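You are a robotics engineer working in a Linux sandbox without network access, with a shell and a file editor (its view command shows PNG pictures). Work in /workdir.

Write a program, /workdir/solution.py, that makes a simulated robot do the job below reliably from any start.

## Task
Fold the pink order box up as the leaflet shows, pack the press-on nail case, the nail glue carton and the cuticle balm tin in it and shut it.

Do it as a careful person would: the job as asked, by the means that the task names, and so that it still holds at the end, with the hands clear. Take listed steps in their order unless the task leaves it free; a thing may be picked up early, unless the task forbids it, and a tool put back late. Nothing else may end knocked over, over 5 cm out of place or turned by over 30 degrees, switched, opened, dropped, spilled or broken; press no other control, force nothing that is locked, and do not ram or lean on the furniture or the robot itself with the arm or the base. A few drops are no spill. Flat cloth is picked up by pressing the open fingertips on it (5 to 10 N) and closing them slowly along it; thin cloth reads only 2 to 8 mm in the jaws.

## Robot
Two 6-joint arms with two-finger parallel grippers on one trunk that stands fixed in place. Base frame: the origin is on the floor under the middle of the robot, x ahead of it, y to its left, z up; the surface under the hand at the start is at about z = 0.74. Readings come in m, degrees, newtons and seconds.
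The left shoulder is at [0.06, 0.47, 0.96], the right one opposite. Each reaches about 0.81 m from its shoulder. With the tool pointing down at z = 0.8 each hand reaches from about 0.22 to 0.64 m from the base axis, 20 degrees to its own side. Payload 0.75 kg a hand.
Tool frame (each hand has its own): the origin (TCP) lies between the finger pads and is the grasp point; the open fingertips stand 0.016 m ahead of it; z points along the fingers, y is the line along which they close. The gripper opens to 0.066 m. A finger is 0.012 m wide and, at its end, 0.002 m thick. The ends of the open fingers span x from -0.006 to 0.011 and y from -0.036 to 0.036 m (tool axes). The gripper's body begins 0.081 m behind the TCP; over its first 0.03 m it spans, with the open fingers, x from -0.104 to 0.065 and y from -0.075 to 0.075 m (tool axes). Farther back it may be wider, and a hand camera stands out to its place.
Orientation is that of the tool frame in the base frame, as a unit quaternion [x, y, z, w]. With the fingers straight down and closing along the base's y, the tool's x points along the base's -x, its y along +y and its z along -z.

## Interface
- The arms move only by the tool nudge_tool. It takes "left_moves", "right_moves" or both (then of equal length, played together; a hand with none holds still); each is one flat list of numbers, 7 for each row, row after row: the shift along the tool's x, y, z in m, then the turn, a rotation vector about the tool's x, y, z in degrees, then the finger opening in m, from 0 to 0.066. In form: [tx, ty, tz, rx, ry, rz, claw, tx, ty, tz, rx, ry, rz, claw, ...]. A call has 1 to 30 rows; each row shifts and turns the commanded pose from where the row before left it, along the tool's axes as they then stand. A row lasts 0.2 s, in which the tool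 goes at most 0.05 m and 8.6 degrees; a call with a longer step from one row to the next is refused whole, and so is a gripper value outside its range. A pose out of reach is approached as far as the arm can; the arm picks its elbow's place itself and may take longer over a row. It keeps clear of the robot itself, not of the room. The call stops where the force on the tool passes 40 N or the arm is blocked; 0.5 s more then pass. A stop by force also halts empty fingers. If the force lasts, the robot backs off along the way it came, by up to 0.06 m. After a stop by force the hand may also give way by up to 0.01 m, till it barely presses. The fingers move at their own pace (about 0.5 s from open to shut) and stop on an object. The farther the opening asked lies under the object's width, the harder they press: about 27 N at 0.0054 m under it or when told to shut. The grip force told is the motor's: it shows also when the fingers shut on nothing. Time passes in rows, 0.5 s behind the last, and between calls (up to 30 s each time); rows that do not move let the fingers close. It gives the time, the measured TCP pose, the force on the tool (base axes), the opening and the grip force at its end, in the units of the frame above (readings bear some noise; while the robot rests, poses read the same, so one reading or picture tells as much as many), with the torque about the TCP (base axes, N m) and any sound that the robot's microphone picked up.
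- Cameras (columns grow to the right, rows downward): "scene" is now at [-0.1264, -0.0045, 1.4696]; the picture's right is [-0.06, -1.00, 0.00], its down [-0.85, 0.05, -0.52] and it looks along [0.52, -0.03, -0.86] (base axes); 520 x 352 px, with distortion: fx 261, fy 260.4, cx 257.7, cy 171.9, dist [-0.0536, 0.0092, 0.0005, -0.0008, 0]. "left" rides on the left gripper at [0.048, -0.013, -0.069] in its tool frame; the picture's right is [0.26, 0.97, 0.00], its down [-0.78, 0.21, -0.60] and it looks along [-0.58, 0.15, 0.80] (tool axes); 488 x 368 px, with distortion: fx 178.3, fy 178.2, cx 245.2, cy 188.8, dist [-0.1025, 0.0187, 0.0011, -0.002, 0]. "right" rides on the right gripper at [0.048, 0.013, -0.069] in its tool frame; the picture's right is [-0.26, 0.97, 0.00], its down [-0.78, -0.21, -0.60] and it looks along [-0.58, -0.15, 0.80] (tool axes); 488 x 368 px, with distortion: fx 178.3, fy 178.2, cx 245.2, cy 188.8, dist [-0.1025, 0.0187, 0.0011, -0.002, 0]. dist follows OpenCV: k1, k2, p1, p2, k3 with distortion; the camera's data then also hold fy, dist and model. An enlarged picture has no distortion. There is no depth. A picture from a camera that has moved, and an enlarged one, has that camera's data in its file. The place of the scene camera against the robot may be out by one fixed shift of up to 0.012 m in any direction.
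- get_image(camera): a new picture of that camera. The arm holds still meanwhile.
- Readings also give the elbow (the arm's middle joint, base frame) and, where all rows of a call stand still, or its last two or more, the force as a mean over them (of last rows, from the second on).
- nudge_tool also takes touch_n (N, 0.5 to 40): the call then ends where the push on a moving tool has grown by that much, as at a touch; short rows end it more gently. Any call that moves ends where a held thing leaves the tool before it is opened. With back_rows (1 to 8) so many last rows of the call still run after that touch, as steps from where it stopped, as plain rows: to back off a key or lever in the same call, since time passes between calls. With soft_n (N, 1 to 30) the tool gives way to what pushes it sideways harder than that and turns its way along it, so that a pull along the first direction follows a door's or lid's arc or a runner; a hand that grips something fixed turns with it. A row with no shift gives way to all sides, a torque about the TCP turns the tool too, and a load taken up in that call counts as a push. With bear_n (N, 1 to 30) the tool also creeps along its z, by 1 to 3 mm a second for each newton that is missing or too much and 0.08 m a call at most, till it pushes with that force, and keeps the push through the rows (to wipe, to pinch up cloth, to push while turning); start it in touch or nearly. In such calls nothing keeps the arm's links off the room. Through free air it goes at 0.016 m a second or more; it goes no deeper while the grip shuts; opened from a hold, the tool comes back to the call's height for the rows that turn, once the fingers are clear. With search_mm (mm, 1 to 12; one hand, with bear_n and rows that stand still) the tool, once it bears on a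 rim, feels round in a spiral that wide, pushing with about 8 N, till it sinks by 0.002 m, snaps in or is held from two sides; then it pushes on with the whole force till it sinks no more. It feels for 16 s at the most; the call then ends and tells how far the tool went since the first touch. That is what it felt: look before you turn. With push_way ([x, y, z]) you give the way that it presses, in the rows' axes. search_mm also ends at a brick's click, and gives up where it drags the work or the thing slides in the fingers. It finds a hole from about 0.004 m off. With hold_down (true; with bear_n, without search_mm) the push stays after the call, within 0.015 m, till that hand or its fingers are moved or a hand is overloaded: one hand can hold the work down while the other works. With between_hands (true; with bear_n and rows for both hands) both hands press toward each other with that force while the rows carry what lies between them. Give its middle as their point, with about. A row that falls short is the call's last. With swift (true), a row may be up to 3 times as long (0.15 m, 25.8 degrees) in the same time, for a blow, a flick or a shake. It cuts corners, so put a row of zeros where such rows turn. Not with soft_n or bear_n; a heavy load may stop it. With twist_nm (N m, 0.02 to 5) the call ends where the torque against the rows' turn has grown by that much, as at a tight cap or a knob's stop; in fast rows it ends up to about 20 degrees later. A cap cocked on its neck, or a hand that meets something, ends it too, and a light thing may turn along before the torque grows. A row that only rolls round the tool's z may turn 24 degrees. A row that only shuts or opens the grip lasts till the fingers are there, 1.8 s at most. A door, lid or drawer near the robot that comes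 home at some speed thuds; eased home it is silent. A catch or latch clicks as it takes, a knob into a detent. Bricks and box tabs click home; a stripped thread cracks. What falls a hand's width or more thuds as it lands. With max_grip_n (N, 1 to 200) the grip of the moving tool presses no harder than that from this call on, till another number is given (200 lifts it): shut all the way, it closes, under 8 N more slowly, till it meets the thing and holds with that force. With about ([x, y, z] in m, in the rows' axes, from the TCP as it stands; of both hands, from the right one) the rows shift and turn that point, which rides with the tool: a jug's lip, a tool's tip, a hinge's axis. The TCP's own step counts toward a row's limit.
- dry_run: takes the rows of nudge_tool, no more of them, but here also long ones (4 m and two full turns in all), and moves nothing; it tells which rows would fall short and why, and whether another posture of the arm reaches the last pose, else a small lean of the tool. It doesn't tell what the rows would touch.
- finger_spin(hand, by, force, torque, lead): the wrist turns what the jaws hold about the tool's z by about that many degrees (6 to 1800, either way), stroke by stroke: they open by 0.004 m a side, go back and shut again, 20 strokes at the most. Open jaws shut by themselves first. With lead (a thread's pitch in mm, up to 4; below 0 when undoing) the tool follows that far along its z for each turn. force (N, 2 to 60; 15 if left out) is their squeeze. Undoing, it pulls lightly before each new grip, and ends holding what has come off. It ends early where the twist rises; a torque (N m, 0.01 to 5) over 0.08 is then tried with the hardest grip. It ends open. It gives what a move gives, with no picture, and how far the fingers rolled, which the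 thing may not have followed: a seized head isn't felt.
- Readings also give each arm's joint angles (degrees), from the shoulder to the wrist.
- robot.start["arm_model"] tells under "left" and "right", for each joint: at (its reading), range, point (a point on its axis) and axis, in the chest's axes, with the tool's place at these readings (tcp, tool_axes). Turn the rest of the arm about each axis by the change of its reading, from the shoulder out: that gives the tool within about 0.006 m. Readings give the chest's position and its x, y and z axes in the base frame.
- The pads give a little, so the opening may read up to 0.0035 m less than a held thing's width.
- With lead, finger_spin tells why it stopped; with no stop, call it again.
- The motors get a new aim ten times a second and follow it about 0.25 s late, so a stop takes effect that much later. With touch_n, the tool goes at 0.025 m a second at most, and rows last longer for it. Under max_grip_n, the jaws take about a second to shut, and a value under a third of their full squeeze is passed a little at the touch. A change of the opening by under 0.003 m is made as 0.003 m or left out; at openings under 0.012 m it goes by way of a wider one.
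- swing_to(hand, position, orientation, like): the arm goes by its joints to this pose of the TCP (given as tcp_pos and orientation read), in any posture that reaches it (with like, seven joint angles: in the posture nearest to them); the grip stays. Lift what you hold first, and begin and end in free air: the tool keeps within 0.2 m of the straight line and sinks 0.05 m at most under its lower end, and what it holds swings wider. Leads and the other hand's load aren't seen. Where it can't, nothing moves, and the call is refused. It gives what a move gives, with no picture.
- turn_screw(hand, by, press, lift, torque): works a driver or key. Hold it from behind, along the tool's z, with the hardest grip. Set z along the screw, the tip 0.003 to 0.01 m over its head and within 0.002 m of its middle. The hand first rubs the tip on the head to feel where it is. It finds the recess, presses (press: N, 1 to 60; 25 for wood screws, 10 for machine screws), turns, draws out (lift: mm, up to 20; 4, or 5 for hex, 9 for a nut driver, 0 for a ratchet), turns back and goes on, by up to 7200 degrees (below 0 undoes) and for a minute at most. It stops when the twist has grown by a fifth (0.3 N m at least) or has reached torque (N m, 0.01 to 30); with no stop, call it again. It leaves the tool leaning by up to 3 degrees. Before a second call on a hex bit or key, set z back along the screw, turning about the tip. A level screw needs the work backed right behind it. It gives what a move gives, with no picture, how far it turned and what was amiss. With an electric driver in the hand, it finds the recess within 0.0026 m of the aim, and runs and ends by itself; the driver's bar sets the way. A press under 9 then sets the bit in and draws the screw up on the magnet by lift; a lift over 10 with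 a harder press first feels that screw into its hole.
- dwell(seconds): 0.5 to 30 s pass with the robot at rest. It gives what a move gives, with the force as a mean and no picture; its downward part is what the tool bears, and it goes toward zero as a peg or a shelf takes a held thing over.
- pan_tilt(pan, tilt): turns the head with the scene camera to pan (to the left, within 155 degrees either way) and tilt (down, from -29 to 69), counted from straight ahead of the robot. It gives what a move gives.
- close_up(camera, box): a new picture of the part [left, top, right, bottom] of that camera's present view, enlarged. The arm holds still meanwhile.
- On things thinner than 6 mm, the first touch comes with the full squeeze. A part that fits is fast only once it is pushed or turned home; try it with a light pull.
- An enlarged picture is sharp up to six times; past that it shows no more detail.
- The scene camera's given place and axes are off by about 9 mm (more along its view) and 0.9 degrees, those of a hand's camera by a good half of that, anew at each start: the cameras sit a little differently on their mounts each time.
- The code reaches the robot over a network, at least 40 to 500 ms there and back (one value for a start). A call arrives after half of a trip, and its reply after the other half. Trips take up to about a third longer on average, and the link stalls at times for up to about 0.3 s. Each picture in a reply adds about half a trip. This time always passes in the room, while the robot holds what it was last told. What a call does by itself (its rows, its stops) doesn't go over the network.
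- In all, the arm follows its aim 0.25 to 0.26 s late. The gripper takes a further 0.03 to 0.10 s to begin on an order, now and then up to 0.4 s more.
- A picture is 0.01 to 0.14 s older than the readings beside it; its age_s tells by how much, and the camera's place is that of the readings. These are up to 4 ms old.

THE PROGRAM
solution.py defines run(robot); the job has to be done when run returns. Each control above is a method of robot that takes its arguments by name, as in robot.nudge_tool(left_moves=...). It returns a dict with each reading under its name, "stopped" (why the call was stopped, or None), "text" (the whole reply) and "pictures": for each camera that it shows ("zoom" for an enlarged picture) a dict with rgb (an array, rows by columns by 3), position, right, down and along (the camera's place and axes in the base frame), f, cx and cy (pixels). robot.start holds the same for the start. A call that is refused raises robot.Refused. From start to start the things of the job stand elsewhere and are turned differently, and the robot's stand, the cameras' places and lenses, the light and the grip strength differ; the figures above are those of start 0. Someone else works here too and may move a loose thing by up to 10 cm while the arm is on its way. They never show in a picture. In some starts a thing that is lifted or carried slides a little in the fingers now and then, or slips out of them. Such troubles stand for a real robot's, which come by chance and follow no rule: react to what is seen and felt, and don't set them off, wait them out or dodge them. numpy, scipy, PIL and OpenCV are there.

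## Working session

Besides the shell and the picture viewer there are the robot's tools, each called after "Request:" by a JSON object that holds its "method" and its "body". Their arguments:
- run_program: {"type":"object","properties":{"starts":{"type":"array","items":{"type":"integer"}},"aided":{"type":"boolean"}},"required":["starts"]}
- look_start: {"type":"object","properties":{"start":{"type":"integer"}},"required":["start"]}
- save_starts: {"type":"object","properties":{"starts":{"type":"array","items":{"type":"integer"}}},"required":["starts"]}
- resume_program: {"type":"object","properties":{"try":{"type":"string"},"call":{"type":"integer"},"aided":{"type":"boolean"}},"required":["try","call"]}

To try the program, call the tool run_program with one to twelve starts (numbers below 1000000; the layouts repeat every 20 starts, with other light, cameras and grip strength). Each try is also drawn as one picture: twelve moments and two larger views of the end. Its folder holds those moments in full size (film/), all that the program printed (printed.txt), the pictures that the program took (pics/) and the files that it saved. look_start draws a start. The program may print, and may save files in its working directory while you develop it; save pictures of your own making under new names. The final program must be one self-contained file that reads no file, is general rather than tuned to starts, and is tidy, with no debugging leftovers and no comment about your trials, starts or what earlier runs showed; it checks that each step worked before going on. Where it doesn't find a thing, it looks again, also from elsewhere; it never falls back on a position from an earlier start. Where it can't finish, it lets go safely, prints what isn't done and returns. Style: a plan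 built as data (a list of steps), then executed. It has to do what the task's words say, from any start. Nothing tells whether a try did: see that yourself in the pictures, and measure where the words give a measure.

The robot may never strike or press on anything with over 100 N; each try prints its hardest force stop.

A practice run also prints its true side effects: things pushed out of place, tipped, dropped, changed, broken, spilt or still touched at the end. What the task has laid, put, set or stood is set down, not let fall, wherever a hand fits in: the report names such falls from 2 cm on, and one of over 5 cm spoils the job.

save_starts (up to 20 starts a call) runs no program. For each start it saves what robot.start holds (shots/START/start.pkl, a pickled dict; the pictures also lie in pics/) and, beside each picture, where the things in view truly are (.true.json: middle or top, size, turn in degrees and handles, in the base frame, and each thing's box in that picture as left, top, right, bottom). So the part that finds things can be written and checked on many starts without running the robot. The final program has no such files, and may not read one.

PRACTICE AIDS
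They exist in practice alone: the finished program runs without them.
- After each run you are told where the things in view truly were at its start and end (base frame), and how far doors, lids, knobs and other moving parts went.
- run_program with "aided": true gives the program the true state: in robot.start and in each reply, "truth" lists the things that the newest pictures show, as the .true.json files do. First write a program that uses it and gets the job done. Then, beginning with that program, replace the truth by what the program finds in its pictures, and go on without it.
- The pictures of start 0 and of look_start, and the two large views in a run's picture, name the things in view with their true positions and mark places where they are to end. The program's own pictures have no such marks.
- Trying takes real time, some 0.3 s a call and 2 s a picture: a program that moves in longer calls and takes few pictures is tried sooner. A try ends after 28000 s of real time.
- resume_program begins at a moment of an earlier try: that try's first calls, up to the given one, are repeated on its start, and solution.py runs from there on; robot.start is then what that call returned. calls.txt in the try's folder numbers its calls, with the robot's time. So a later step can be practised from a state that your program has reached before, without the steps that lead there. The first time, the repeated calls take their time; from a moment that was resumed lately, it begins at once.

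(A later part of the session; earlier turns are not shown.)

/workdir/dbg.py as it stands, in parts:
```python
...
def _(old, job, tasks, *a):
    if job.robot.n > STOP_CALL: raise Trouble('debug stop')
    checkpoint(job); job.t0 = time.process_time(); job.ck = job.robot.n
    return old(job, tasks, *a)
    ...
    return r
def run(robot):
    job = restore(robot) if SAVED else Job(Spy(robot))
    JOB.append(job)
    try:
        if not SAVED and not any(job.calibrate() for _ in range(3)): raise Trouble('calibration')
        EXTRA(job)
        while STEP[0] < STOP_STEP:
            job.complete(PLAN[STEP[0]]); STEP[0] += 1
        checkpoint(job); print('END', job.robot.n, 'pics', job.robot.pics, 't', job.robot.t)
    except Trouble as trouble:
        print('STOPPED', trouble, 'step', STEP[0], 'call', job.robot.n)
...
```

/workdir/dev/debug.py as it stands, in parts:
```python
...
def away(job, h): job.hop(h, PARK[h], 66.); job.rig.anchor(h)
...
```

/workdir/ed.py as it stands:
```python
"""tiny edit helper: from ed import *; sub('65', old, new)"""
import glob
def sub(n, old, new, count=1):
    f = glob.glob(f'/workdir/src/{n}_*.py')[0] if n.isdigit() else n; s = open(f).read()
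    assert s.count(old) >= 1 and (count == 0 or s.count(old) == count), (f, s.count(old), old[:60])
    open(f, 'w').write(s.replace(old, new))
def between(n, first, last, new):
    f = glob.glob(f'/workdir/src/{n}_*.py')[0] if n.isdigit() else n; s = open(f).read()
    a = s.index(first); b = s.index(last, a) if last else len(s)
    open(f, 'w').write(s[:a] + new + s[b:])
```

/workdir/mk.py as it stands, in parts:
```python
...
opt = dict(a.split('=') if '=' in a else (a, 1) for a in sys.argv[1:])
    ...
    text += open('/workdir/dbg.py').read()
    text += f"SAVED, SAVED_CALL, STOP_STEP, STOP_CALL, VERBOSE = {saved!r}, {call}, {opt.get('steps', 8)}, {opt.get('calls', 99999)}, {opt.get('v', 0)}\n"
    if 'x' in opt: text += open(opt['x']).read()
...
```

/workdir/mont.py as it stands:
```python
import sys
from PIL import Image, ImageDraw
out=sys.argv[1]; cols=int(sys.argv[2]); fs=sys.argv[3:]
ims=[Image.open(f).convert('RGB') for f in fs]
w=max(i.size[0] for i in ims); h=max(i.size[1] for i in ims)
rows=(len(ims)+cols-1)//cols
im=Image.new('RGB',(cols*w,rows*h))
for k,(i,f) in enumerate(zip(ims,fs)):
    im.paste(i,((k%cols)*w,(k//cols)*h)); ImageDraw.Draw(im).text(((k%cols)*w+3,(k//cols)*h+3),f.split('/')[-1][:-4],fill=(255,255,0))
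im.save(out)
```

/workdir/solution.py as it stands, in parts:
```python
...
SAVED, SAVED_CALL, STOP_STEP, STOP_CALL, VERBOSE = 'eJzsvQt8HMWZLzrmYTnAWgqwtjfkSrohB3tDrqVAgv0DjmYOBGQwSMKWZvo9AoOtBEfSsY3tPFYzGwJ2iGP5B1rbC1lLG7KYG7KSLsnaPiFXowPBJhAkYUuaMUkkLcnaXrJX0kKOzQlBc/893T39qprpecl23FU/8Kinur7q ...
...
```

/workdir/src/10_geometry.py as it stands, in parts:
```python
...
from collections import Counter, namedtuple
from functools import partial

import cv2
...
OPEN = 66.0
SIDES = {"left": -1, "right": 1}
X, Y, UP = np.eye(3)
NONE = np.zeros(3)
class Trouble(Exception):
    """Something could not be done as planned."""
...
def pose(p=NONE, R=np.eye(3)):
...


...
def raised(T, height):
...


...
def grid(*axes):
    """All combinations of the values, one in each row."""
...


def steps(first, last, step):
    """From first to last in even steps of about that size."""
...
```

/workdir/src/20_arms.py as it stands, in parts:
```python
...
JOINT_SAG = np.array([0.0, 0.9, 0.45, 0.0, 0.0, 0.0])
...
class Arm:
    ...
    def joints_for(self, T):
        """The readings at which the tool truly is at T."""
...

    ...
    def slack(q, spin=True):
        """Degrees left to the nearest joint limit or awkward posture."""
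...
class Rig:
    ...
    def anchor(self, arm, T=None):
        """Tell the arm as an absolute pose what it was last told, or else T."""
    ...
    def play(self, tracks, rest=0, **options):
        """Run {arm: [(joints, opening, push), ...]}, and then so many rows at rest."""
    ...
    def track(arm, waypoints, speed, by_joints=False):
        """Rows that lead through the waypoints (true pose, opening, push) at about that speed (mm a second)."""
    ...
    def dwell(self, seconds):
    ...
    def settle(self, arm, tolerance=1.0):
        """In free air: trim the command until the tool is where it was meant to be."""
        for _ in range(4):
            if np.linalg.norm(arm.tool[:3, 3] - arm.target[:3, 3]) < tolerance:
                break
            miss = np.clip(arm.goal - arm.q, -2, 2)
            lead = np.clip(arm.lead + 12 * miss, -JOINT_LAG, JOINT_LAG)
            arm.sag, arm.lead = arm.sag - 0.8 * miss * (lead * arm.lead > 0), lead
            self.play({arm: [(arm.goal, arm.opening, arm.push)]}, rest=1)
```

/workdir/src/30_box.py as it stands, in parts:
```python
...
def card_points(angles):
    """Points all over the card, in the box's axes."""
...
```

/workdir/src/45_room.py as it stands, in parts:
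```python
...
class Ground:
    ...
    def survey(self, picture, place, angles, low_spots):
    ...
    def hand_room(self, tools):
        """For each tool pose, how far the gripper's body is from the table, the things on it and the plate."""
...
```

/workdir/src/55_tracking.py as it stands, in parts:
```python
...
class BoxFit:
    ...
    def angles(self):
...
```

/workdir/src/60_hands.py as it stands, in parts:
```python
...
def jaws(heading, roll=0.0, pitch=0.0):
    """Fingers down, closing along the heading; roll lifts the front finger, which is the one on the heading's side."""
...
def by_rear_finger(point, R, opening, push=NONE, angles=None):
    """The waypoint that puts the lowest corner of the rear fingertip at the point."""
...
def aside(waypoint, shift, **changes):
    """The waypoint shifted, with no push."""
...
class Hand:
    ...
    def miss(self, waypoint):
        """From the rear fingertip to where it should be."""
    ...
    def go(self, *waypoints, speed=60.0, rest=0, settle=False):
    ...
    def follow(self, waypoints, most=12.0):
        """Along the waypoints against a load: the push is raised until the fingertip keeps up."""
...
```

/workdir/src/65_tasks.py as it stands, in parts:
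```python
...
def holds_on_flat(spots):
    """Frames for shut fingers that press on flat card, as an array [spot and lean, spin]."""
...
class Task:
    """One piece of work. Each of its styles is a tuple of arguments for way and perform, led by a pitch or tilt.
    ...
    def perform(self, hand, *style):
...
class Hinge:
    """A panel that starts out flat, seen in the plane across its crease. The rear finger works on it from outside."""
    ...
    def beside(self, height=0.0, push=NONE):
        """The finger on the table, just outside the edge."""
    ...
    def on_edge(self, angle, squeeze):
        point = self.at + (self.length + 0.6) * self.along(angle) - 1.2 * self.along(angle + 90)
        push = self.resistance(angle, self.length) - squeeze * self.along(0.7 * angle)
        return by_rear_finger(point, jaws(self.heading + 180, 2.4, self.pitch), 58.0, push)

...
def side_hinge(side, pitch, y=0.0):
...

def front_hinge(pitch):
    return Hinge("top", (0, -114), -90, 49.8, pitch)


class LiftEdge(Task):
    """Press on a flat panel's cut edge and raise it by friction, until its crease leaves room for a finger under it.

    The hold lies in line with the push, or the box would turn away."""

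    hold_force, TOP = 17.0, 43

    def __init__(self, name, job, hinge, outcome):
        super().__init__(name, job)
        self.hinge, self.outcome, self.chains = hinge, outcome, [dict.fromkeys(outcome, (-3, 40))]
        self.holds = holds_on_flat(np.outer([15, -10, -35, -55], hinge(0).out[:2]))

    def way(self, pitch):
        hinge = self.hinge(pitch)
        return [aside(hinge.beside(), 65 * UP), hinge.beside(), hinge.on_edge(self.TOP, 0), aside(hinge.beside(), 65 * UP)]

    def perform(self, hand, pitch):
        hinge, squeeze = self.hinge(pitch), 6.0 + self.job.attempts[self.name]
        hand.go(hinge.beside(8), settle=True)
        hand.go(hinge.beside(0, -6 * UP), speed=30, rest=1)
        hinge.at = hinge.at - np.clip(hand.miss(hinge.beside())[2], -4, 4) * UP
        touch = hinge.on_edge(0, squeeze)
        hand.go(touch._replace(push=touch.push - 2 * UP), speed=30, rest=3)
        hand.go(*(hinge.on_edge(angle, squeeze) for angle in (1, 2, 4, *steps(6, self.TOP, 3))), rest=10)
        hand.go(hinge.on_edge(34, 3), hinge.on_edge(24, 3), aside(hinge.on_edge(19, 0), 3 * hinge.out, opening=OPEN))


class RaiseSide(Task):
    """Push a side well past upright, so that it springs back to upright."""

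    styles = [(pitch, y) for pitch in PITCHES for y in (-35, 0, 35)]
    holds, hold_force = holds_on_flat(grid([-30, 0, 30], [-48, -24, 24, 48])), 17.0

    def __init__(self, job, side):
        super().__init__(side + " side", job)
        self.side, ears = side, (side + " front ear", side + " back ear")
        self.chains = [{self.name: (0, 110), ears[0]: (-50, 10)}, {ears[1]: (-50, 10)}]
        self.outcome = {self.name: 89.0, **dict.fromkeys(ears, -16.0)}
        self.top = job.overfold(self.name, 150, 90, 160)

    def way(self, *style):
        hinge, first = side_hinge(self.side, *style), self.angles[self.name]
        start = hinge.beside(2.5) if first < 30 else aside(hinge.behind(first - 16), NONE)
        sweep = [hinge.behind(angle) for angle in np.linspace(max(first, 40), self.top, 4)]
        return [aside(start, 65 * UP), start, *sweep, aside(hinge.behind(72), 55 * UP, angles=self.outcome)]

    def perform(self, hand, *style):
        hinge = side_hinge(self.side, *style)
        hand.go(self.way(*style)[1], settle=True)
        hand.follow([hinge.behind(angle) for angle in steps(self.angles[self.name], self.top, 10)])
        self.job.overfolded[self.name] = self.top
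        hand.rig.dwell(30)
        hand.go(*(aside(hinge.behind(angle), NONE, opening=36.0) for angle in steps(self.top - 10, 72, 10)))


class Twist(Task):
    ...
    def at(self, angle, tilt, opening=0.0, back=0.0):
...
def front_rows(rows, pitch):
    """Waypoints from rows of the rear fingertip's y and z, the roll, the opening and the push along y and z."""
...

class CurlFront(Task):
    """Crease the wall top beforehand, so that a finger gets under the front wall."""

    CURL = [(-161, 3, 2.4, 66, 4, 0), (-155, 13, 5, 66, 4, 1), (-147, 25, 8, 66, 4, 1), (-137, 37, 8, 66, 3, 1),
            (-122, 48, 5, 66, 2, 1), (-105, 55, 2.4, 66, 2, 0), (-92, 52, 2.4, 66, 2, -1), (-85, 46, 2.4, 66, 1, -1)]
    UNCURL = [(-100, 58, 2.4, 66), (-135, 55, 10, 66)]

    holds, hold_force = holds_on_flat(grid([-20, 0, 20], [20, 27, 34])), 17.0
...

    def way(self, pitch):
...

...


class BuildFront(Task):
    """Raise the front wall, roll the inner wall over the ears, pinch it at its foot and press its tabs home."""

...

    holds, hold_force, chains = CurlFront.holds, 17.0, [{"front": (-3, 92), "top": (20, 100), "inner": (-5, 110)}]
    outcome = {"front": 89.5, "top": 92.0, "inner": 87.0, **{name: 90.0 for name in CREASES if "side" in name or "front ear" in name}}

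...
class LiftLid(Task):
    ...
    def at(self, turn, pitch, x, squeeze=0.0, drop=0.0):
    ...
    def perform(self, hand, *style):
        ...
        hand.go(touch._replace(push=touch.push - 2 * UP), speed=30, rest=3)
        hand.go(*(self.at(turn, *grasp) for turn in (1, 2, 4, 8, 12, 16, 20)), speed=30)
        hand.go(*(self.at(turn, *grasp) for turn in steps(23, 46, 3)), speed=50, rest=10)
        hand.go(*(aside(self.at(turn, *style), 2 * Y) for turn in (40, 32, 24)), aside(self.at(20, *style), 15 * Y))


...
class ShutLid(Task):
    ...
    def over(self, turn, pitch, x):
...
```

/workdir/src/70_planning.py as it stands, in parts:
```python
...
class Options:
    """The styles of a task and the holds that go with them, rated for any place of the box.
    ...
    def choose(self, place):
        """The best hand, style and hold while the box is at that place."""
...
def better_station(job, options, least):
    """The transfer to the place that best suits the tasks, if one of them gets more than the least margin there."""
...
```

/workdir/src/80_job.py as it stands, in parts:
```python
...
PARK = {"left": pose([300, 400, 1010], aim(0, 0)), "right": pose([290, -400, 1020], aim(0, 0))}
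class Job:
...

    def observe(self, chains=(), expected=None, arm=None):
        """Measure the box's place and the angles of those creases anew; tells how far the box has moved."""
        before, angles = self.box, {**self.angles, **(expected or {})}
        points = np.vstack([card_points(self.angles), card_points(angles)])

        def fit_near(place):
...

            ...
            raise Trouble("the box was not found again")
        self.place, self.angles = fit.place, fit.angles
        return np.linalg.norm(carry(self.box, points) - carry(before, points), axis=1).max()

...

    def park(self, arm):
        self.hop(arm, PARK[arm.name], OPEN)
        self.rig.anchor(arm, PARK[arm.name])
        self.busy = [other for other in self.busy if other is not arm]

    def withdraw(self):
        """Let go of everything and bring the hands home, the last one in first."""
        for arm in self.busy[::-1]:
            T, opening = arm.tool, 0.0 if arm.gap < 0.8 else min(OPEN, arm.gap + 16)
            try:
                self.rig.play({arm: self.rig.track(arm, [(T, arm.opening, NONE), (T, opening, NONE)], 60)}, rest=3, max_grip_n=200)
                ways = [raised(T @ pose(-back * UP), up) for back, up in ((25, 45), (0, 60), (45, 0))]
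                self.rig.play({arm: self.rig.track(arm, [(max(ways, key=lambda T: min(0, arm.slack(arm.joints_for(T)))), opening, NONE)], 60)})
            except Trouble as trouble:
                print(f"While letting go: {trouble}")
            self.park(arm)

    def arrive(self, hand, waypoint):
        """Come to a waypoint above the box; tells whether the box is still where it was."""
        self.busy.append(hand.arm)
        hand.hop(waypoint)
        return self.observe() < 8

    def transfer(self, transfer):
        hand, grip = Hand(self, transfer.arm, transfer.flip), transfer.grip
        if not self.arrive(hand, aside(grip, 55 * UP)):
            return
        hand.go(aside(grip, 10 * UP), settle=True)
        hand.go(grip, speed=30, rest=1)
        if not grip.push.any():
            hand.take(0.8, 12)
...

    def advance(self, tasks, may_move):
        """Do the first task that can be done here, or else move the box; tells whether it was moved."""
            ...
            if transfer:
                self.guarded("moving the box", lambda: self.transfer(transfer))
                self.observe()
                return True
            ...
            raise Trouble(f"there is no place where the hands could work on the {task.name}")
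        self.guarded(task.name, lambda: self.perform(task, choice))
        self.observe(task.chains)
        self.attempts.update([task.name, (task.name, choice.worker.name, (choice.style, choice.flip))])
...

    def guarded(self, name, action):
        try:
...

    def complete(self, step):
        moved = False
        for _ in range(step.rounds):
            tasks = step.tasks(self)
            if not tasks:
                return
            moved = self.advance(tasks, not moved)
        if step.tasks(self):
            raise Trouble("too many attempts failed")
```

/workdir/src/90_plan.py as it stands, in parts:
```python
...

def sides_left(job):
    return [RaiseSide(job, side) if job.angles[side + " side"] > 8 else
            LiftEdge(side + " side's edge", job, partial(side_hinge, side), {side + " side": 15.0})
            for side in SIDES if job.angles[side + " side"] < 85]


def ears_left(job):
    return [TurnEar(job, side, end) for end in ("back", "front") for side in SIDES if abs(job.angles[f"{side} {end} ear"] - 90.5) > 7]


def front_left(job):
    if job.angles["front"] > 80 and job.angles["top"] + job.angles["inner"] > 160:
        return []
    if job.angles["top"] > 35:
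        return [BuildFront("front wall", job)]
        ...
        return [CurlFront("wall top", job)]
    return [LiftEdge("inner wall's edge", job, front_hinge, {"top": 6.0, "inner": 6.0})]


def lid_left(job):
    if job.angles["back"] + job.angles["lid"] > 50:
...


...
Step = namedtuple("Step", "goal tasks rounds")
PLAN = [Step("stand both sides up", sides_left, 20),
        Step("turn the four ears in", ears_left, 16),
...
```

```bash
cd /workdir
python3 - <<'E'
from ed import *
sub('65','''        hand.go(*(hinge.on_edge(angle, squeeze) for angle in (1, 2, 4, *steps(6, self.TOP, 3))), rest=10)
        hand.go(hinge.on_edge(34, 3), hinge.on_edge(24, 3), aside(hinge.on_edge(19, 0), 3 * hinge.out, opening=OPEN))
''','''        hand.follow([hinge.on_edge(angle, squeeze) for angle in (0, 4, *steps(11, self.TOP, 7))], most=9)
        hand.rig.dwell(3)
        if hand.arm.squeeze > 2:
            self.chains = []
        hand.go(hinge.on_edge(36, 2), aside(hinge.on_edge(27, 0), 4 * hinge.out, opening=OPEN))
''')
sub('65','hold_force, TOP = 17.0, 43','hold_force, TOP = 17.0, 45')
sub('65','''        return by_rear_finger(point, jaws(self.heading + 180, 2.4, self.pitch), 58.0, push)''','''        return by_rear_finger(point, jaws(self.heading + 180, np.interp(angle, [20, 45], [2.4, 9]), self.pitch), 58.0, push)''')
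sub('65','''dict.fromkeys(outcome, (-3, 40))''','''dict.fromkeys(outcome, (0, 40))''')
sub('65','''        hand.go(*(self.at(turn, *grasp) for turn in (1, 2, 4, 8, 12, 16, 20)), speed=30)
        hand.go(*(self.at(turn, *grasp) for turn in steps(23, 46, 3)), speed=50, rest=10)
''','''        hand.follow([self.at(turn, *grasp) for turn in (0, 1.5, 4, *steps(8, 44, 4))], most=9)
        hand.rig.dwell(3)
''')
sub('90','{"top": 6.0, "inner": 6.0}','{"top": 5.0, "inner": 8.0}')
sub('90','{side + " side": 15.0}','{side + " side": 17.0}')
sub('90','''    if job.angles["front"] > 80 and job.angles["top"] + job.angles["inner"] > 160:
        return []
''','''    if job.angles["front"] > 80 and job.angles["top"] + job.angles["inner"] > 160 and (job.rig.clicks or job.attempts["front wall"] > 2):
        return []
''')
# tracker: keep what was not asked for
sub('80','''        self.place, self.angles = fit.place, fit.angles
''','''        sought = {name for chain in chains for name in chain}
        self.place = fit.place
        self.angles = {name: new if name in sought or abs(new - angles[name]) > 8 else angles[name] for name, new in fit.angles.items()}
''')
sub('80','''    def observe(self, chains=(), expected=None, arm=None):''','''    def observe(self, chains=(), arm=None):''')
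sub('80','''        before, angles = self.box, {**self.angles, **(expected or {})}
        points = np.vstack([card_points(self.angles), card_points(angles)])
''','''        before, angles, points = self.box, self.angles, card_points(self.angles)
''')
sub('20','''            arm.sag, arm.lead = arm.sag - 0.8 * miss * (lead * arm.lead > 0), lead
''','''            arm.sag = np.clip(arm.sag - 0.8 * miss * (lead * arm.lead > 0), JOINT_SAG - 1.2, JOINT_SAG + 1.2)
            arm.lead = lead
''')
between('80','    def park(self','    def arrive(','''    def park(self, arm):
        for _ in range(3):
            if self.attempt("going home", self.hop, arm, PARK[arm.name], OPEN):
                break
        self.rig.anchor(arm, PARK[arm.name])
        self.busy = [other for other in self.busy if other is not arm]

    def let_go(self, arm):
        T, opening = arm.tool, 0.0 if arm.gap < 0.8 else min(OPEN, arm.gap + 16)
        self.rig.play({arm: self.rig.track(arm, [(T, arm.opening, NONE), (T, opening, NONE)], 60)}, rest=3, max_grip_n=200)
        ways = [raised(T @ pose(-back * UP), up) for back, up in ((25, 45), (0, 60), (45, 0))]
        way = max(ways, key=lambda T: min(0, arm.slack(arm.joints_for(T)), self.ground.hand_room(T)))
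        self.rig.play({arm: self.rig.track(arm, [(way, opening, NONE)], 60)})

    def withdraw(self):
        """Let go of everything and bring the hands home, the last one in first."""
        for arm in self.busy[::-1]:
            self.attempt("letting go", self.let_go, arm)
            self.park(arm)

    @staticmethod
    def attempt(name, action, *arguments):
        try:
            action(*arguments)
        except Trouble as trouble:
            print(f"Trouble with {name}: {trouble}.")
            return False
        return True

''')
between('80','    def guarded(self','    def complete(','')
sub('80','''                self.guarded("moving the box", lambda: self.transfer(transfer))
''','''                self.attempt("moving the box", self.transfer, transfer)
                self.withdraw()
''')
sub('80','''        self.guarded(task.name, lambda: self.perform(task, choice))
''','''        self.attempt("the " + task.name, self.perform, task, choice)
        self.withdraw()
''')
E
python3 mk.py from=069:419 v=1 calls=1100
```

```text
2221 lines
```

Request:
{"method": "resume_program", "body": {"try": "069_start5", "call": 419, "aided": true}}

```text
start 5: the program ran to its end; ended at 1710 s after 283 calls; force stops 3, the hardest at 40 N; side effects: none; picture: runs/080_start5/film.png
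truly, at the start (base frame, m): pink order box middle [0.327, -0.139, 0.741], turned -146.0 degrees; press-on nail case middle [0.509, -0.004, 0.756], turned -132.0 degrees; pink order box inside top [0.328, -0.14, 0.743], turned -146.0 degrees; nail glue carton middle [0.45, 0.05, 0.756], turned -132.0 degrees; cuticle balm tin middle [0.394, 0.1, 0.756], turned -132.0 degrees; pink order box left front ear middle [0.362, -0.003, 0.741], turned to -0.0 degrees (shut 90.0, open 0.0); order board middle [0.45, 0.05, 0.744], turned -132.0 degrees; pink order box back wall middle [0.378, -0.214, 0.741], turned to -0.0 degrees (shut 90.0, open 0.0); pink order box right side middle [0.24, -0.198, 0.741], turned to -0.0 degrees (shut 90.0, open 0.0); pink order box front wall middle [0.276, -0.064, 0.741], turned to -0.0 degrees (shut 90.0, open 0.0); pink order box inner wall middle [0.246, -0.02, 0.741], turned to 0.0 degrees (shut 90.0, open 0.0); pink order box left side middle [0.414, -0.08, 0.741], turned to -0.0 degrees (shut 90.0, open 0.0); pink order box wall top middle [0.261, -0.042, 0.741], turned to -0.0 degrees (shut 90.0, open 0.0); pink order box right back ear middle [0.29, -0.272, 0.741], turned to 0.0 degrees (shut 90.0, open 0.0); pink order box right front ear middle [0.188, -0.121, 0.741], turned to -0.0 degrees (shut 90.0, open 0.0); pink order box left back ear middle [0.464, -0.154, 0.741], turned to 0.0 degrees (shut 90.0, open 0.0)
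truly, at the end (base frame, m): pink order box middle [0.373, -0.089, 0.742], turned -135.0 degrees; press-on nail case middle [0.509, -0.004, 0.756], turned -132.0 degrees; pink order box inside top [0.374, -0.091, 0.743], turned -135.0 degrees; nail glue carton middle [0.45, 0.05, 0.756], turned -132.0 degrees; cuticle balm tin middle [0.394, 0.1, 0.756], turned -132.0 degrees; pink order box right lid wing middle [0.431, -0.283, 0.742], turned to 0.2 degrees (shut 90.0, open 0.0); pink order box right back ear middle [0.376, -0.174, 0.767], turned to 90.2 degrees (shut 90.0, open 0.0); pink order box right side middle [0.313, -0.148, 0.765], turned to 85.5 degrees (shut 90.0, open 0.0); order box leaflet middle [0.623, -0.416, 0.873], turned -135.0 degrees; pink order box lid middle [0.496, -0.214, 0.742], turned to -0.0 degrees (shut 90.0, open 0.0); pink order box back wall middle [0.436, -0.154, 0.742], turned to -0.0 degrees (shut 90.0, open 0.0); pink order box lid flap middle [0.552, -0.271, 0.742], turned to 0.0 degrees (shut 90.0, open 0.0); pink order box right front ear middle [0.291, -0.084, 0.767], turned to 93.1 degrees (shut 90.0, open 0.0); pink order box left back ear middle [0.458, -0.096, 0.766], turned to 86.7 degrees (shut 90.0, open 0.0); pink order box inner wall middle [0.301, -0.017, 0.807], turned to 24.9 degrees (shut 90.0, open 0.0)
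truly, parts that move: pink order box left front ear turns from 90 (shut) to 0 (open) degrees: -0 at the start, -0 to 120.5 on the way, 94.2 at the end; pink order box back wall turns from 90 (shut) to 0 (open) degrees: -0 at the start, -1.4 to 0.5 on the way, -0 at the end; pink order box right side turns from 90 (shut) to 0 (open) degrees: -0 at the start, -0 to 87.5 on the way, 85.5 at the end; pink order box front wall turns from 90 (shut) to 0 (open) degrees: -0 at the start, -0 to 91.7 on the way, 50.9 at the end; pink order box inner wall turns from 90 (shut) to 0 (open) degrees: 0 at the start, 0 to 41.5 on the way, 24.9 at the end; pink order box left side turns from 90 (shut) to 0 (open) degrees: -0 at the start, -0 to 89.5 on the way, 88.1 at the end; pink order box wall top turns from 90 (shut) to 0 (open) degrees: -0 at the start, -2.1 to 16.3 on the way, 8 at the end; pink order box right back ear turns from 90 (shut) to 0 (open) degrees: 0 at the start, 0 to 90.2 on the way, 90.2 at the end
1.9  0.1] top 32/3 inner -1/25
   take 1.8
  see 572 [0.86] mv 2 err [-1.6  1.8  0.1] 
@572 t1393 wall top: L(8,)0 m4 hold [ 0. 34.  3.] lean 32 cpu 1
  see 574 [0.84] mv 0 err [-1.6  2.2  0. ] top 32/3 inner -1/25
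  see 581 [0.83] mv 2 err [-1.5  1.9  0. ] top 32/9 inner -1/41
   # 587 ['stopped in row 14 (left hand): the force on the tool passed its limit at 40 N (the readings are from after the stop); the commanded pose is now the measured one']
Trouble with the wall top: a move was stopped: stopped in row 14 (left hand): the force on the tool passed its limit at 40 N (the readings are from after the stop); the commanded pose is now the measured one.
  see 597 [0.84] mv 28 err [-1.7  1.6  0.1] front 48 top 33 inner 4
@597 t1454 move R [ 333. -143. -190.] > [ 325. -135. -188.] > [ 317. -127. -186.] cpu 3
  see 600 [0.83] mv 0 err [-1.5  1.1  0.1] top 33/8 inner 4/25
   take 1.8
  see 611 [0.83] mv 2 err [-1.5  1.7  0.2] 
@611 t1486 wall top: L(0,)0 m4 hold [ 0. 34.  3.] lean 32 cpu 1
  see 614 [0.82] mv 1 err [-1.6  2.2  0.2] top 33/8 inner 4/25
  see 620 [0.85] mv 3 err [-1.6  1.8  0. ] top 33/11 inner 4/34
   # 626 ['stopped in row 14 (left hand): the force on the tool passed its limit at 40 N (the readings are from after the stop); the commanded pose is now the measured one']
Trouble with the wall top: a move was stopped: stopped in row 14 (left hand): the force on the tool passed its limit at 40 N (the readings are from after the stop); the commanded pose is now the measured one.
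  see 636 [0.82] mv 34 err [-1.6  1.4  0.1] front 50 top 25 inner 10
@636 t1548 move R [ 336. -138. -192.] > [ 344. -114. -166.] > [ 352.  -90. -140.] cpu 5
  see 639 [0.82] mv 0 err [-1.7  1.4  0.1] top 25/8 inner 10/25
   take 1.8
  see 651 [0.89] mv 2 err [0.4 1.9 0.2] inner 10/25
@651 t1587 move R [ 353.  -90. -140.] > [ 353.  -90. -138.] > [ 353.  -90. -136.] cpu 5
  see 655 [0.91] mv 0 err [0.5 1.5 0.2] top 25/8 inner 10/25
   take 1.8
  see 667 [0.89] mv 1 err [0.2 1.4 0.2] top 25/8 inner 10/25
@667 t1627 move R [ 353.  -91. -136.] > [ 361.  -91. -134.] > [ 369.  -91. -132.] cpu 5
  see 671 [0.9] mv 0 err [0.3 1.7 0.3] top 25/8 inner 10/25
   take 1.8
  see 685 [0.9] mv 3 err [0.5 1.  0.2] top 25/8 inner 10/25
@685 t1669 move R [ 368.  -91. -132.] > [ 368.  -91. -134.] > [ 368.  -91. -136.] cpu 4
  see 689 [0.89] mv 0 err [0.8 1.2 0.2] top 25/8 inner 10/25
   take 1.8
  see 702 [0.89] mv 1 err [0.5 1.8 0.1] inner 10/25
STOPPED too many attempts failed step 2 call 702
```

```bash
cd /workdir && head -50 runs/080_start5/printed.txt | cut -c1-190
```

```text
@419 t0 move R [ 334. -110. -116.] > [ 342. -110. -126.] > [ 350. -110. -136.] cpu 1
  see 423 [0.85] mv 1 err [-0.1  1.7 -0.2] top -6/-0
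   take 1.8
  see 439 [0.84] mv 1 err [-0.2  1.2 -0.1] 
@439 t1089 inner wall's edge: L(-16,)1 m19 hold [-0. 35.  3.] lean 0 cpu 0
  see 441 [0.86] mv 1 err [-0.3  1.5 -0.1] top -6/-0
  see 449 [0.98] mv 3 err [1.2 1.5 0.4] top -6/-0
  see 471 [0.84] mv 6 err [0.2 1.3 0.1] top -1 inner 13
@471 t1153 move R [ 352. -110. -135.] > [ 368. -110. -129.] > [ 384. -110. -123.] cpu 2
  see 475 [0.83] mv 0 err [0.2 1.5 0.1] 
   take 1.8
  see 488 [0.82] mv 2 err [0.5 1.1 0.1] 
@488 t1190 wall top: L(-16,)1 m13 hold [ 0. 34.  3.] lean 32 cpu 1
  see 490 [0.79] mv 0 err [0.5 1.3 0.1] 
  see 498 [0.85] mv 2 err [1.1 0.9 0.3] 
  see 511 [0.85] mv 5 err [0.6 1.  0.2] front 26/34 top 48/4 inner -18/16
@511 t1255 move R [ 385. -111. -121.] > [ 361. -103. -135.] > [ 337.  -95. -149.] cpu 2
  see 515 [0.83] mv 0 err [0.5 1.1 0.1] front 26/34 top 48/4 inner -18/16
   take 1.8
  see 534 [0.83] mv 1 err [-0.5  2.6 -0. ] inner -18/16
@534 t1301 front wall: L(-24,)1 m6 hold [ 0. 34.  3.] lean 32 cpu 1
  see 536 [0.88] mv 0 err [-0.6  1.9 -0.1] front 26/34 top 48/4 inner -18/16
  see 542 [0.89] mv 2 err [-0.4  1.8 -0. ] front 26/34 top 48/4 inner -18/16
   # 546 ['stopped in row 5 (left hand): the force on the tool passed its limit at 40 N (the readings are from after the stop); the commanded pose is now the measured one']
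Trouble with the front wall: a move was stopped: stopped in row 5 (left hand): the force on the tool passed its limit at 40 N (the readings are from after the stop); the commanded pose is no
  see 555 [0.87] mv 15 err [-0.3  2.4  0. ] front 46 top 32 inner -1/25
@555 t1355 move R [ 349. -104. -149.] > [ 333. -120. -167.] > [ 317. -136. -185.] cpu 4
  see 559 [0.9] mv 0 err [-0.4  1.9  0.1] top 32/3 inner -1/25
   take 1.8
  see 572 [0.86] mv 2 err [-1.6  1.8  0.1] 
@572 t1393 wall top: L(8,)0 m4 hold [ 0. 34.  3.] lean 32 cpu 1
  see 574 [0.84] mv 0 err [-1.6  2.2  0. ] top 32/3 inner -1/25
  see 581 [0.83] mv 2 err [-1.5  1.9  0. ] top 32/9 inner -1/41
   # 587 ['stopped in row 14 (left hand): the force on the tool passed its limit at 40 N (the readings are from after the stop); the commanded pose is now the measured one']
Trouble with the wall top: a move was stopped: stopped in row 14 (left hand): the force on the tool passed its limit at 40 N (the readings are from after the stop); the commanded pose is now
  see 597 [0.84] mv 28 err [-1.7  1.6  0.1] front 48 top 33 inner 4
@597 t1454 move R [ 333. -143. -190.] > [ 325. -135. -188.] > [ 317. -127. -186.] cpu 3
  see 600 [0.83] mv 0 err [-1.5  1.1  0.1] top 33/8 inner 4/25
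   take 1.8
  see 611 [0.83] mv 2 err [-1.5  1.7  0.2] 
@611 t1486 wall top: L(0,)0 m4 hold [ 0. 34.  3.] lean 32 cpu 1
  see 614 [0.82] mv 1 err [-1.6  2.2  0.2] top 33/8 inner 4/25
  see 620 [0.85] mv 3 err [-1.6  1.8  0. ] top 33/11 inner 4/34
   # 626 ['stopped in row 14 (left hand): the force on the tool passed its limit at 40 N (the readings are from after the stop); the commanded pose is now the measured one']
Trouble with the wall top: a move was stopped: stopped in row 14 (left hand): the force on the tool passed its limit at 40 N (the readings are from after the stop); the commanded pose is now
  see 636 [0.82] mv 34 err [-1.6  1.4  0.1] front 50 top 25 inner 10
@636 t1548 move R [ 336. -138. -192.] > [ 344. -114. -166.] > [ 352.  -90. -140.] cpu 5
  see 639 [0.82] mv 0 err [-1.7  1.4  0.1] top 25/8 inner 10/25
   take 1.8
  see 651 [0.89] mv 2 err [0.4 1.9 0.2] inner 10/25
```

```bash
cd /workdir
python3 - <<'E'
from ed import *
between('65','def front_hinge(pitch):','class RaiseSide(Task):','''class LiftEdge(Task):
    """Press on a flat panel's cut edge and raise it by friction, until its crease leaves room for a finger under it.

    The hold lies in line with the push, or the box would turn away."""

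    hold_force, TOP = 17.0, 45

    def __init__(self, job, side):
        super().__init__(side + " side's edge", job)
        self.side, self.outcome, self.chains = side, {side + " side": 17.0}, [{side + " side": (0, 40)}]
        self.holds = holds_on_flat(np.outer([15, -10, -35, -55], [SIDES[side], 0]))

    def hinge(self, pitch):
        return side_hinge(self.side, pitch)

    def way(self, pitch):
        hinge = self.hinge(pitch)
        return [aside(hinge.beside(), 65 * UP), hinge.beside(), hinge.on_edge(self.TOP, 0), aside(hinge.beside(), 65 * UP)]

    def lift(self, hand, hinge):
        """Tells whether the edge still presses on the finger at the end."""
        squeeze = min(6.0 + self.job.attempts[self.name], 10)
        hand.go(hinge.beside(8), settle=True)
        hand.go(hinge.beside(0, -6 * UP), speed=30, rest=1)
        hinge.at = hinge.at - np.clip(hand.miss(hinge.beside())[2], -4, 4) * UP
        touch = hinge.on_edge(0, squeeze)
        hand.go(touch._replace(push=touch.push - 2 * UP), speed=30, rest=3)
        hand.follow([hinge.on_edge(angle, squeeze) for angle in (0, 4, *steps(11, self.TOP, 7))], most=9)
        return hand.arm.squeeze > 1.2

    def perform(self, hand, pitch):
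        hinge = self.hinge(pitch)
        if self.lift(hand, hinge):
            hand.rig.dwell(3)
            self.chains = []
        hand.go(hinge.on_edge(36, 2), aside(hinge.on_edge(27, 0), 4 * hinge.out, opening=OPEN))


''')
between('65','class CurlFront(Task):','class BuildFront(Task):','''class CurlFront(LiftEdge):
    """Lift the inner wall's edge and push it over. That creases the wall top, so that a finger gets under the front wall."""

    CURL = [(-138, 38, 12, 60, 3, 0), (-125, 40, 12, 62, 3, 0), (-112, 42, 10, 64, 3, 0), (-100, 43, 8, 66, 3, 0), (-88, 43, 6, 66, 3, 0)]
    BACK = [(-110, 46, 6, 66), (-140, 50, 10, 66)]

    holds, allowance = holds_on_flat(grid([-10, 0, 10], [20, 27, 34])), 4.0
    chains, outcome = [{"front": (0, 20), "top": (0, 80)}], {"front": 4.0, "top": 55.0, "inner": 14.0}

    def __init__(self, job):
        Task.__init__(self, "wall top", job)

    def hinge(self, pitch):
        return Hinge("top", (0, -114), -90, 49.8, pitch)

    def way(self, pitch):
        return super().way(pitch)[:2] + front_rows(self.CURL[::2] + [(-140, 80, 10, 66)], pitch)

    def perform(self, hand, pitch):
        hinge = self.hinge(pitch)
        if not self.lift(hand, hinge):
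            raise Trouble("its edge slipped off the finger")
        hand.follow([hinge.on_edge(self.TOP, 4), *front_rows(self.CURL, pitch)], most=6)
        hand.rig.dwell(10)
        hand.go(*front_rows(self.BACK, pitch))


''')
sub('65','''    holds, hold_force, chains = CurlFront.holds, 17.0, [{"front": (-3, 92), "top": (20, 100), "inner": (-5, 110)}]
''','''    holds, hold_force, allowance = holds_on_flat(grid([-20, 0, 20], [20, 27, 34])), 17.0, 6.0
    chains = [{"front": (0, 92), "top": (35, 100), "inner": (0, 110)}]
''')
between('90','def sides_left','def ears_left','''def sides_left(job):
    return [(RaiseSide if job.angles[side + " side"] > 8 else LiftEdge)(job, side) for side in SIDES if job.angles[side + " side"] < 85]


''')
between('90','''    if job.angles["top"] > 35:''','def lid_left','''    return [BuildFront("front wall", job) if job.angles["top"] > 32 else CurlFront(job)]


''')
sub('10','from functools import partial\n','')
between('80','    def advance(self','    def complete(','''    def advance(self, tasks):
        """Do the first task that can be done here; move the box beforehand where the hands would have too little room."""
        options = [Options(task) for task in tasks]
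        for wanted in (7, 2, 0, None):
            choices = [option.choose(self.place) for option in options]
            task, choice = max(zip(tasks, choices), key=lambda pair: min(pair[1].margin, 7))
            if wanted is None or choice.margin >= wanted:
                break
            self.survey()
            transfer = better_station(self, options, max(choice.margin + 3, 0))
            if not transfer:
                break
            self.attempt("moving the box", self.transfer, transfer)
            self.withdraw()
            self.observe()
        if choice.margin < -2:
            raise Trouble(f"there is no place where the hands could work on the {task.name}")
        self.attempt("the " + task.name, self.perform, task, choice)
        self.withdraw()
        self.observe(task.chains)
        self.attempts.update([task.name, (task.name, choice.worker.name, (choice.style, choice.flip))])

''')
between('80','    def complete(',None,'''    def complete(self, step):
        for _ in range(step.rounds):
            tasks = step.tasks(self)
            if not tasks:
                return
            self.advance(tasks)
        if step.tasks(self):
            raise Trouble("too many attempts failed")
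''')
between('90','PLAN = [','def run(','''PLAN = [Step("stand both sides up", sides_left, 14),
        Step("turn the four ears in", ears_left, 10),
        Step("raise the front wall and lock the inner wall", front_left, 9),
        Step("raise the back wall and the lid", lid_left, 8),
        Step("fold the lid's wings in", wings_left, 6),
        Step("fold the lid's flap in", flap_left, 4),
        Step("pack the three articles", articles_left, 10),
        Step("shut the lid", shutting_left, 7)]


''')
sub('dbg.py','''    if job.robot.n > STOP_CALL: raise Trouble('debug stop')''','''    if job.robot.n > STOP_CALL or sum(v for k, v in job.attempts.items() if k == tasks[0].name) >= STOP_TRIES: raise Trouble('debug stop')''')
sub('mk.py','''STOP_CALL, VERBOSE = ''','''STOP_CALL, STOP_TRIES, VERBOSE = ''')
sub('mk.py','''{opt.get('calls', 99999)}, ''','''{opt.get('calls', 99999)}, {opt.get('tries', 99)}, ''')
E
python3 mk.py from=080:439 calls=1100 tries=2
```

```text
2223 lines
```

Request:
{"method": "resume_program", "body": {"try": "080_start5", "call": 439, "aided": true}}

```text
start 5: the program ran to its end; ended at 1770 s after 261 calls; force stops 0; side effects: none; picture: runs/081_start5/film.png
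truly, at the start (base frame, m): pink order box middle [0.327, -0.139, 0.741], turned -146.0 degrees; press-on nail case middle [0.509, -0.004, 0.756], turned -132.0 degrees; pink order box inside top [0.328, -0.14, 0.743], turned -146.0 degrees; nail glue carton middle [0.45, 0.05, 0.756], turned -132.0 degrees; cuticle balm tin middle [0.394, 0.1, 0.756], turned -132.0 degrees; pink order box left front ear middle [0.362, -0.003, 0.741], turned to -0.0 degrees (shut 90.0, open 0.0); order board middle [0.45, 0.05, 0.744], turned -132.0 degrees; pink order box back wall middle [0.378, -0.214, 0.741], turned to -0.0 degrees (shut 90.0, open 0.0); pink order box right side middle [0.24, -0.198, 0.741], turned to -0.0 degrees (shut 90.0, open 0.0); pink order box front wall middle [0.276, -0.064, 0.741], turned to -0.0 degrees (shut 90.0, open 0.0); pink order box inner wall middle [0.246, -0.02, 0.741], turned to 0.0 degrees (shut 90.0, open 0.0); pink order box left side middle [0.414, -0.08, 0.741], turned to -0.0 degrees (shut 90.0, open 0.0); pink order box wall top middle [0.261, -0.042, 0.741], turned to -0.0 degrees (shut 90.0, open 0.0); pink order box right back ear middle [0.29, -0.272, 0.741], turned to 0.0 degrees (shut 90.0, open 0.0); pink order box right front ear middle [0.188, -0.121, 0.741], turned to -0.0 degrees (shut 90.0, open 0.0); pink order box left back ear middle [0.464, -0.154, 0.741], turned to 0.0 degrees (shut 90.0, open 0.0)
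truly, at the end (base frame, m): pink order box middle [0.329, -0.092, 0.742], turned -33.0 degrees; press-on nail case middle [0.509, -0.004, 0.756], turned -132.0 degrees; pink order box inside top [0.33, -0.091, 0.743], turned -33.0 degrees; nail glue carton middle [0.45, 0.05, 0.756], turned -132.0 degrees; cuticle balm tin middle [0.394, 0.1, 0.756], turned -132.0 degrees; pink order box wall top middle [0.294, -0.145, 0.789], turned to 88.7 degrees (shut 90.0, open 0.0); pink order box front wall middle [0.292, -0.148, 0.765], turned to 89.4 degrees (shut 90.0, open 0.0); pink order box inner wall middle [0.296, -0.142, 0.765], turned to 90.4 degrees (shut 90.0, open 0.0); pink order box right side middle [0.397, -0.137, 0.765], turned to 89.6 degrees (shut 90.0, open 0.0); order box leaflet middle [0.623, -0.416, 0.873], turned -135.0 degrees; pink order box left front ear middle [0.251, -0.116, 0.765], turned to 89.6 degrees (shut 90.0, open 0.0); pink order box lid flap middle [0.429, 0.059, 0.884], turned to -4.5 degrees (shut 90.0, open 0.0); pink order box left lid wing middle [0.334, 0.055, 0.826], turned to 90.2 degrees (shut 90.0, open 0.0); pink order box right back ear middle [0.41, -0.07, 0.765], turned to 90.2 degrees (shut 90.0, open 0.0); pink order box lid middle [0.406, 0.024, 0.815], turned to 35.5 degrees (shut 90.0, open 0.0); pink order box left side middle [0.261, -0.047, 0.765], turned to 89.5 degrees (shut 90.0, open 0.0)
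truly, parts that move: pink order box left front ear turns from 90 (shut) to 0 (open) degrees: -0 at the start, -0 to 94.3 on the way, 89.6 at the end; pink order box back wall turns from 90 (shut) to 0 (open) degrees: -0 at the start, -1.4 to 28.7 on the way, 24.9 at the end; pink order box right side turns from 90 (shut) to 0 (open) degrees: -0 at the start, -0 to 90.3 on the way, 89.6 at the end; pink order box front wall turns from 90 (shut) to 0 (open) degrees: -0 at the start, -0 to 90.5 on the way, 89.4 at the end; pink order box inner wall turns from 90 (shut) to 0 (open) degrees: 0 at the start, 0 to 99.2 on the way, 90.4 at the end; pink order box left side turns from 90 (shut) to 0 (open) degrees: -0 at the start, -0 to 90.3 on the way, 89.5 at the end; pink order box wall top turns from 90 (shut) to 0 (open) degrees: -0 at the start, -0.2 to 97.8 on the way, 88.7 at the end; pink order box right back ear turns from 90 (shut) to 0 (open) degrees: 0 at the start, 0 to 90.2 on the way, 90.2 at the end
@439 t0 move R [ 349. -109. -136.] > [ 357. -109. -138.] > [ 365. -109. -140.] cpu 3
  see 443 [0.84] mv 0 top -6/-0
@439 t1124 wall top: L(0,)1 m17 hold [ 0. 34.  3.] lean 32 cpu 4
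  see 456 [0.85] mv 1 top -6/-0
  see 461 [0.89] mv 2 err [0.8 1.6 0.4] top -6/-0
  see 493 [0.86] mv 6 err [-0.2  1.5  0. ] front 11 top 50
@493 t1205 move R [ 368. -109. -139.] > [ 352. -101. -141.] > [ 336.  -93. -143.] cpu 3
  see 510 [0.82] mv 1 err [-0.2  1.5  0.1] 
@493 t1243 front wall: L(-24,)1 m16 hold [ 0. 27.  3.] lean 39 cpu 4
  see 512 [0.78] mv 0 err [-0.3  1.6  0.1] 
  see 519 [0.81] mv 1 err [-0.4  1.6 -0.1] 
   # 523 ['stopped in row 12 (left hand): the held thing left the tool; the commanded pose is now the measured one']
   # 527 ['stopped in row 8 (left hand): the held thing left the tool; the commanded pose is now the measured one']
   # 529 ['heard: click, click']
  see 551 [0.87] mv 7 err [0.3 2.3 0.2] front 92 top 98/89 inner 87
@551 t1331 lid's edge: R(0, 0)0 m16 hold [-15. -20.   3.] lean 14 cpu 1
  see 554 [0.85] mv 1 top 98/89
  see 562 [0.9] mv 0 top 98/89
  see 588 [0.87] mv 3 err [0.7 1.6 0.2] back -1/-0 lid 12/11 flap -1/1 top 98/89
@588 t1404 back wall: R(-8, 35)0 m8 hold [-28. -59.  52.] lean 32 cpu 1
  see 591 [0.89] mv 0 top 98/89
  see 595 [0.87] mv 1 top 98/89
  see 609 [0.76] mv 2 err [0.4 1.7 0.1] back 29/29 lid 31/32 flap 3/1 top 98/89
@609 t1492 right wing: R(27,)0 m16 hold [-40. -25.   3.] lean 14 cpu 2
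  see 612 [0.77] mv 0 top 98/89
  see 616 [0.78] mv 1 top 98/89
  see 635 [0.81] mv 2 err [0.2 1.7 0.1] back 29/28 lid 30/32 rw 90/90 top 98/89
@635 t1585 move R [ 339.  -94. -141.] > [ 339. -110.  -97.] > [323. -94. -33.] cpu 2
  see 639 [0.84] mv 0 top 98/89
  see 654 [0.89] mv 2 err [ 2.1 -1.3  0.2] top 98/89
@635 t1626 left wing: L(27,)1 m16 hold [0. 0. 3.] lean 0 cpu 3
  see 656 [0.87] mv 0 err [ 2.1 -0.8  0.1] top 98/89
  see 660 [0.9] mv 0 err [ 2.2 -0.6  0.1] top 98/89
  see 676 [0.82] mv 2 err [ 2.3 -1.   0. ] back 26 lid 33/35 lw 56/90 top 98/89 flap 3/-4
@676 t1714 left wing: L(27,)1 m16 hold [40. 20.  3.] lean 0 cpu 1
  see 679 [0.79] mv 1 err [ 2.  -0.3  0.1] top 98/89
  see 686 [0.77] mv 0 err [2.1 0.  0.1] top 98/89 flap 3/-4 lw 56/90
Trouble with the left wing: the left hand closed to 0.0 mm.
  see 700 [0.77] mv 1 err [ 2.3 -1.  -0. ] back 26 lid 33/36 lw 57/90 top 98/89 flap 3/-4
STOPPED debug stop step 4 call 700
```

```bash
cd /workdir && P=runs/081_start5/pics; ls $P | grep png | tail -12; cat ld.py t.py | head -60
```

```text
672_zoom.png
676_zoom.png
696_zoom.png
697_scene.png
700_zoom.png
715_zoom.png
717_zoom.png
721_zoom.png
738_zoom.png
741_zoom.png
748_zoom.png
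762_zoom.png
import glob,json,pickle,sys,time
import numpy as np
from PIL import Image
def load(upto=99):
    g={'__name__':'sol'}
    for f in sorted(glob.glob('/workdir/src/*.py')):
        if int(f.split('/')[-1][:2])<=upto: exec(compile(open(f).read(),f,'exec'),g)
    return g
globals().update({k:v for k,v in load().items() if not k.startswith('__')})
np.set_printoptions(precision=1,suppress=True,linewidth=170)
def picfile(f):
    d=json.load(open(f[:-4]+'.json')); d['rgb']=np.array(Image.open(f).convert('RGB')); return Picture(d)
def overlay(pic,fit,k=2):
    im=cv2.resize(pic.rgb,None,fx=k,fy=k,interpolation=cv2.INTER_CUBIC); E=fit.edges(pic,fit.state[None],np.arange(len(EDGE_POINT)))
    off=np.where(E.backed,0,np.where(E.band,-E.half,E.half)); uv=pic.project(E.point+off[...,None]*E.across)[0][0]
    for p,u,b in zip(uv,E.usable[0],E.backed[0]):
        if u: cv2.circle(im,tuple(int(round(c*8)) for c in (p+.5)*k-.5),12,(0,255,0) if not b else (0,80,255),-1,cv2.LINE_AA,3)
    return im
def sheet(ims,cols,f='/workdir/v/a.png'):
    h=max(i.shape[0] for i in ims); w=max(i.shape[1] for i in ims); ims=[np.pad(i,((0,h-i.shape[0]),(0,w-i.shape[1]),(0,0))) for i in ims]
    while len(ims)%cols: ims.append(ims[0]*0)
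    Image.fromarray(np.vstack([np.hstack(ims[i:i+cols]) for i in range(0,len(ims),cols)]).astype(np.uint8)).save(f)
from ld import *
import re
ck=pickle.load(open('runs/040_start5/ck_364.pkl','rb'))[2]; fix=ck['scene_fix']; print(fix)
NAMES={'front wall':'front','wall top':'top','inner wall':'inner','back wall':'back','lid flap':'flap','left lid wing':'left wing','right lid wing':'right wing'}
def cases(run,A,place):
    fs=sorted(glob.glob(f'runs/{run}_start5/pics/*.png')); L=[l for l in open(f'runs/{run}_start5/printed.txt') if 'SEE' in l]
    fs=fs[-len(L):]; A=dict(A); out=[]
    for f,l in zip(fs,L):
        cam=l.split()[2]; prev=dict(A)
        for part in l.split(cam,1)[1].strip().split('; '):
            m=re.match(r'box \[(.*?), (.*?),.*\] (\S+)',part)
            if m: place=np.array([float(m[1])*1000-6.3,float(m[2])*1000,float(m[3])])
            elif part: n,v=part.rsplit(' ',1); A[NAMES.get(n,n)]=float(v)
        if cam=='scene': out.append((f,place,dict(A),prev))
    return out
Z=dict.fromkeys(CREASES,0.); locked=dict(Z,front=89.4,top=81.6,inner=97.5,**{k:90. for k in CREASES if 'ear' in k or 'side' in k})
C=cases('039',Z,None)+cases('040',dict(Z,**{'left front ear':-13.4,'left side':87}),None)+cases('045',locked,None)[-1:]+cases('052',locked,np.array([315,-108,-158.]))[-1:]+cases('054',dict(locked,**{'left wing':88.9,'back':39,'lid':30}),np.array([315,-108,-158.]))[-1:]+cases('064',dict(locked,**{'left wing':88.9,'right wing':88.6}),None)[2:3]+cases('068',locked,None)[-1:]
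ims=[]
for f,place,A,prev in C:
    p=picfile(f); p.camera=nudged(p.given,fix); t=time.time(); rng=np.random.default_rng(0)
    chains=[]; A0=dict(A)
    for s in SIDES:
        if 5<A[s+' side'] and A['front']<50:
            chains+=[{s+' side':(0,110),s+' front ear':(-60,120)},{s+' back ear':(-60,120)}]
            for k in (' side',' front ear',' back ear'): A0[s+k]+=rng.uniform(-10,10)
    if A['back']>3:
        chains+=[{'back':(A['back']-25,A['back']+15),'lid':(A['lid']-15,A['lid']+25)},{'left wing':(0,120)},{'right wing':(0,120)},{'flap':(-10,110)}]
    fit=BoxFit([p],place+[6,-7,3],A0).run(chains)
    print(f[5:],'%.1fs'%(time.time()-t),'sup %.2f'%fit.support,fit.place-place,{k:(round(fit.angles[k]-A[k],1),round(float(fit.spread[3+CREASES.index(k)]),1)) for k in CREASES if abs(fit.angles[k]-A[k])>1.2})
    ims.append(overlay(p,fit,1))
sheet(ims,4)
```

```bash
cd /workdir && P=runs/081_start5/pics; python3 mont.py v/a.png 3 $P/672_zoom.png $P/696_zoom.png $P/738_zoom.png $P/748_zoom.png $P/762_zoom.png $P/697_scene.png
```

```text
(no output)
```

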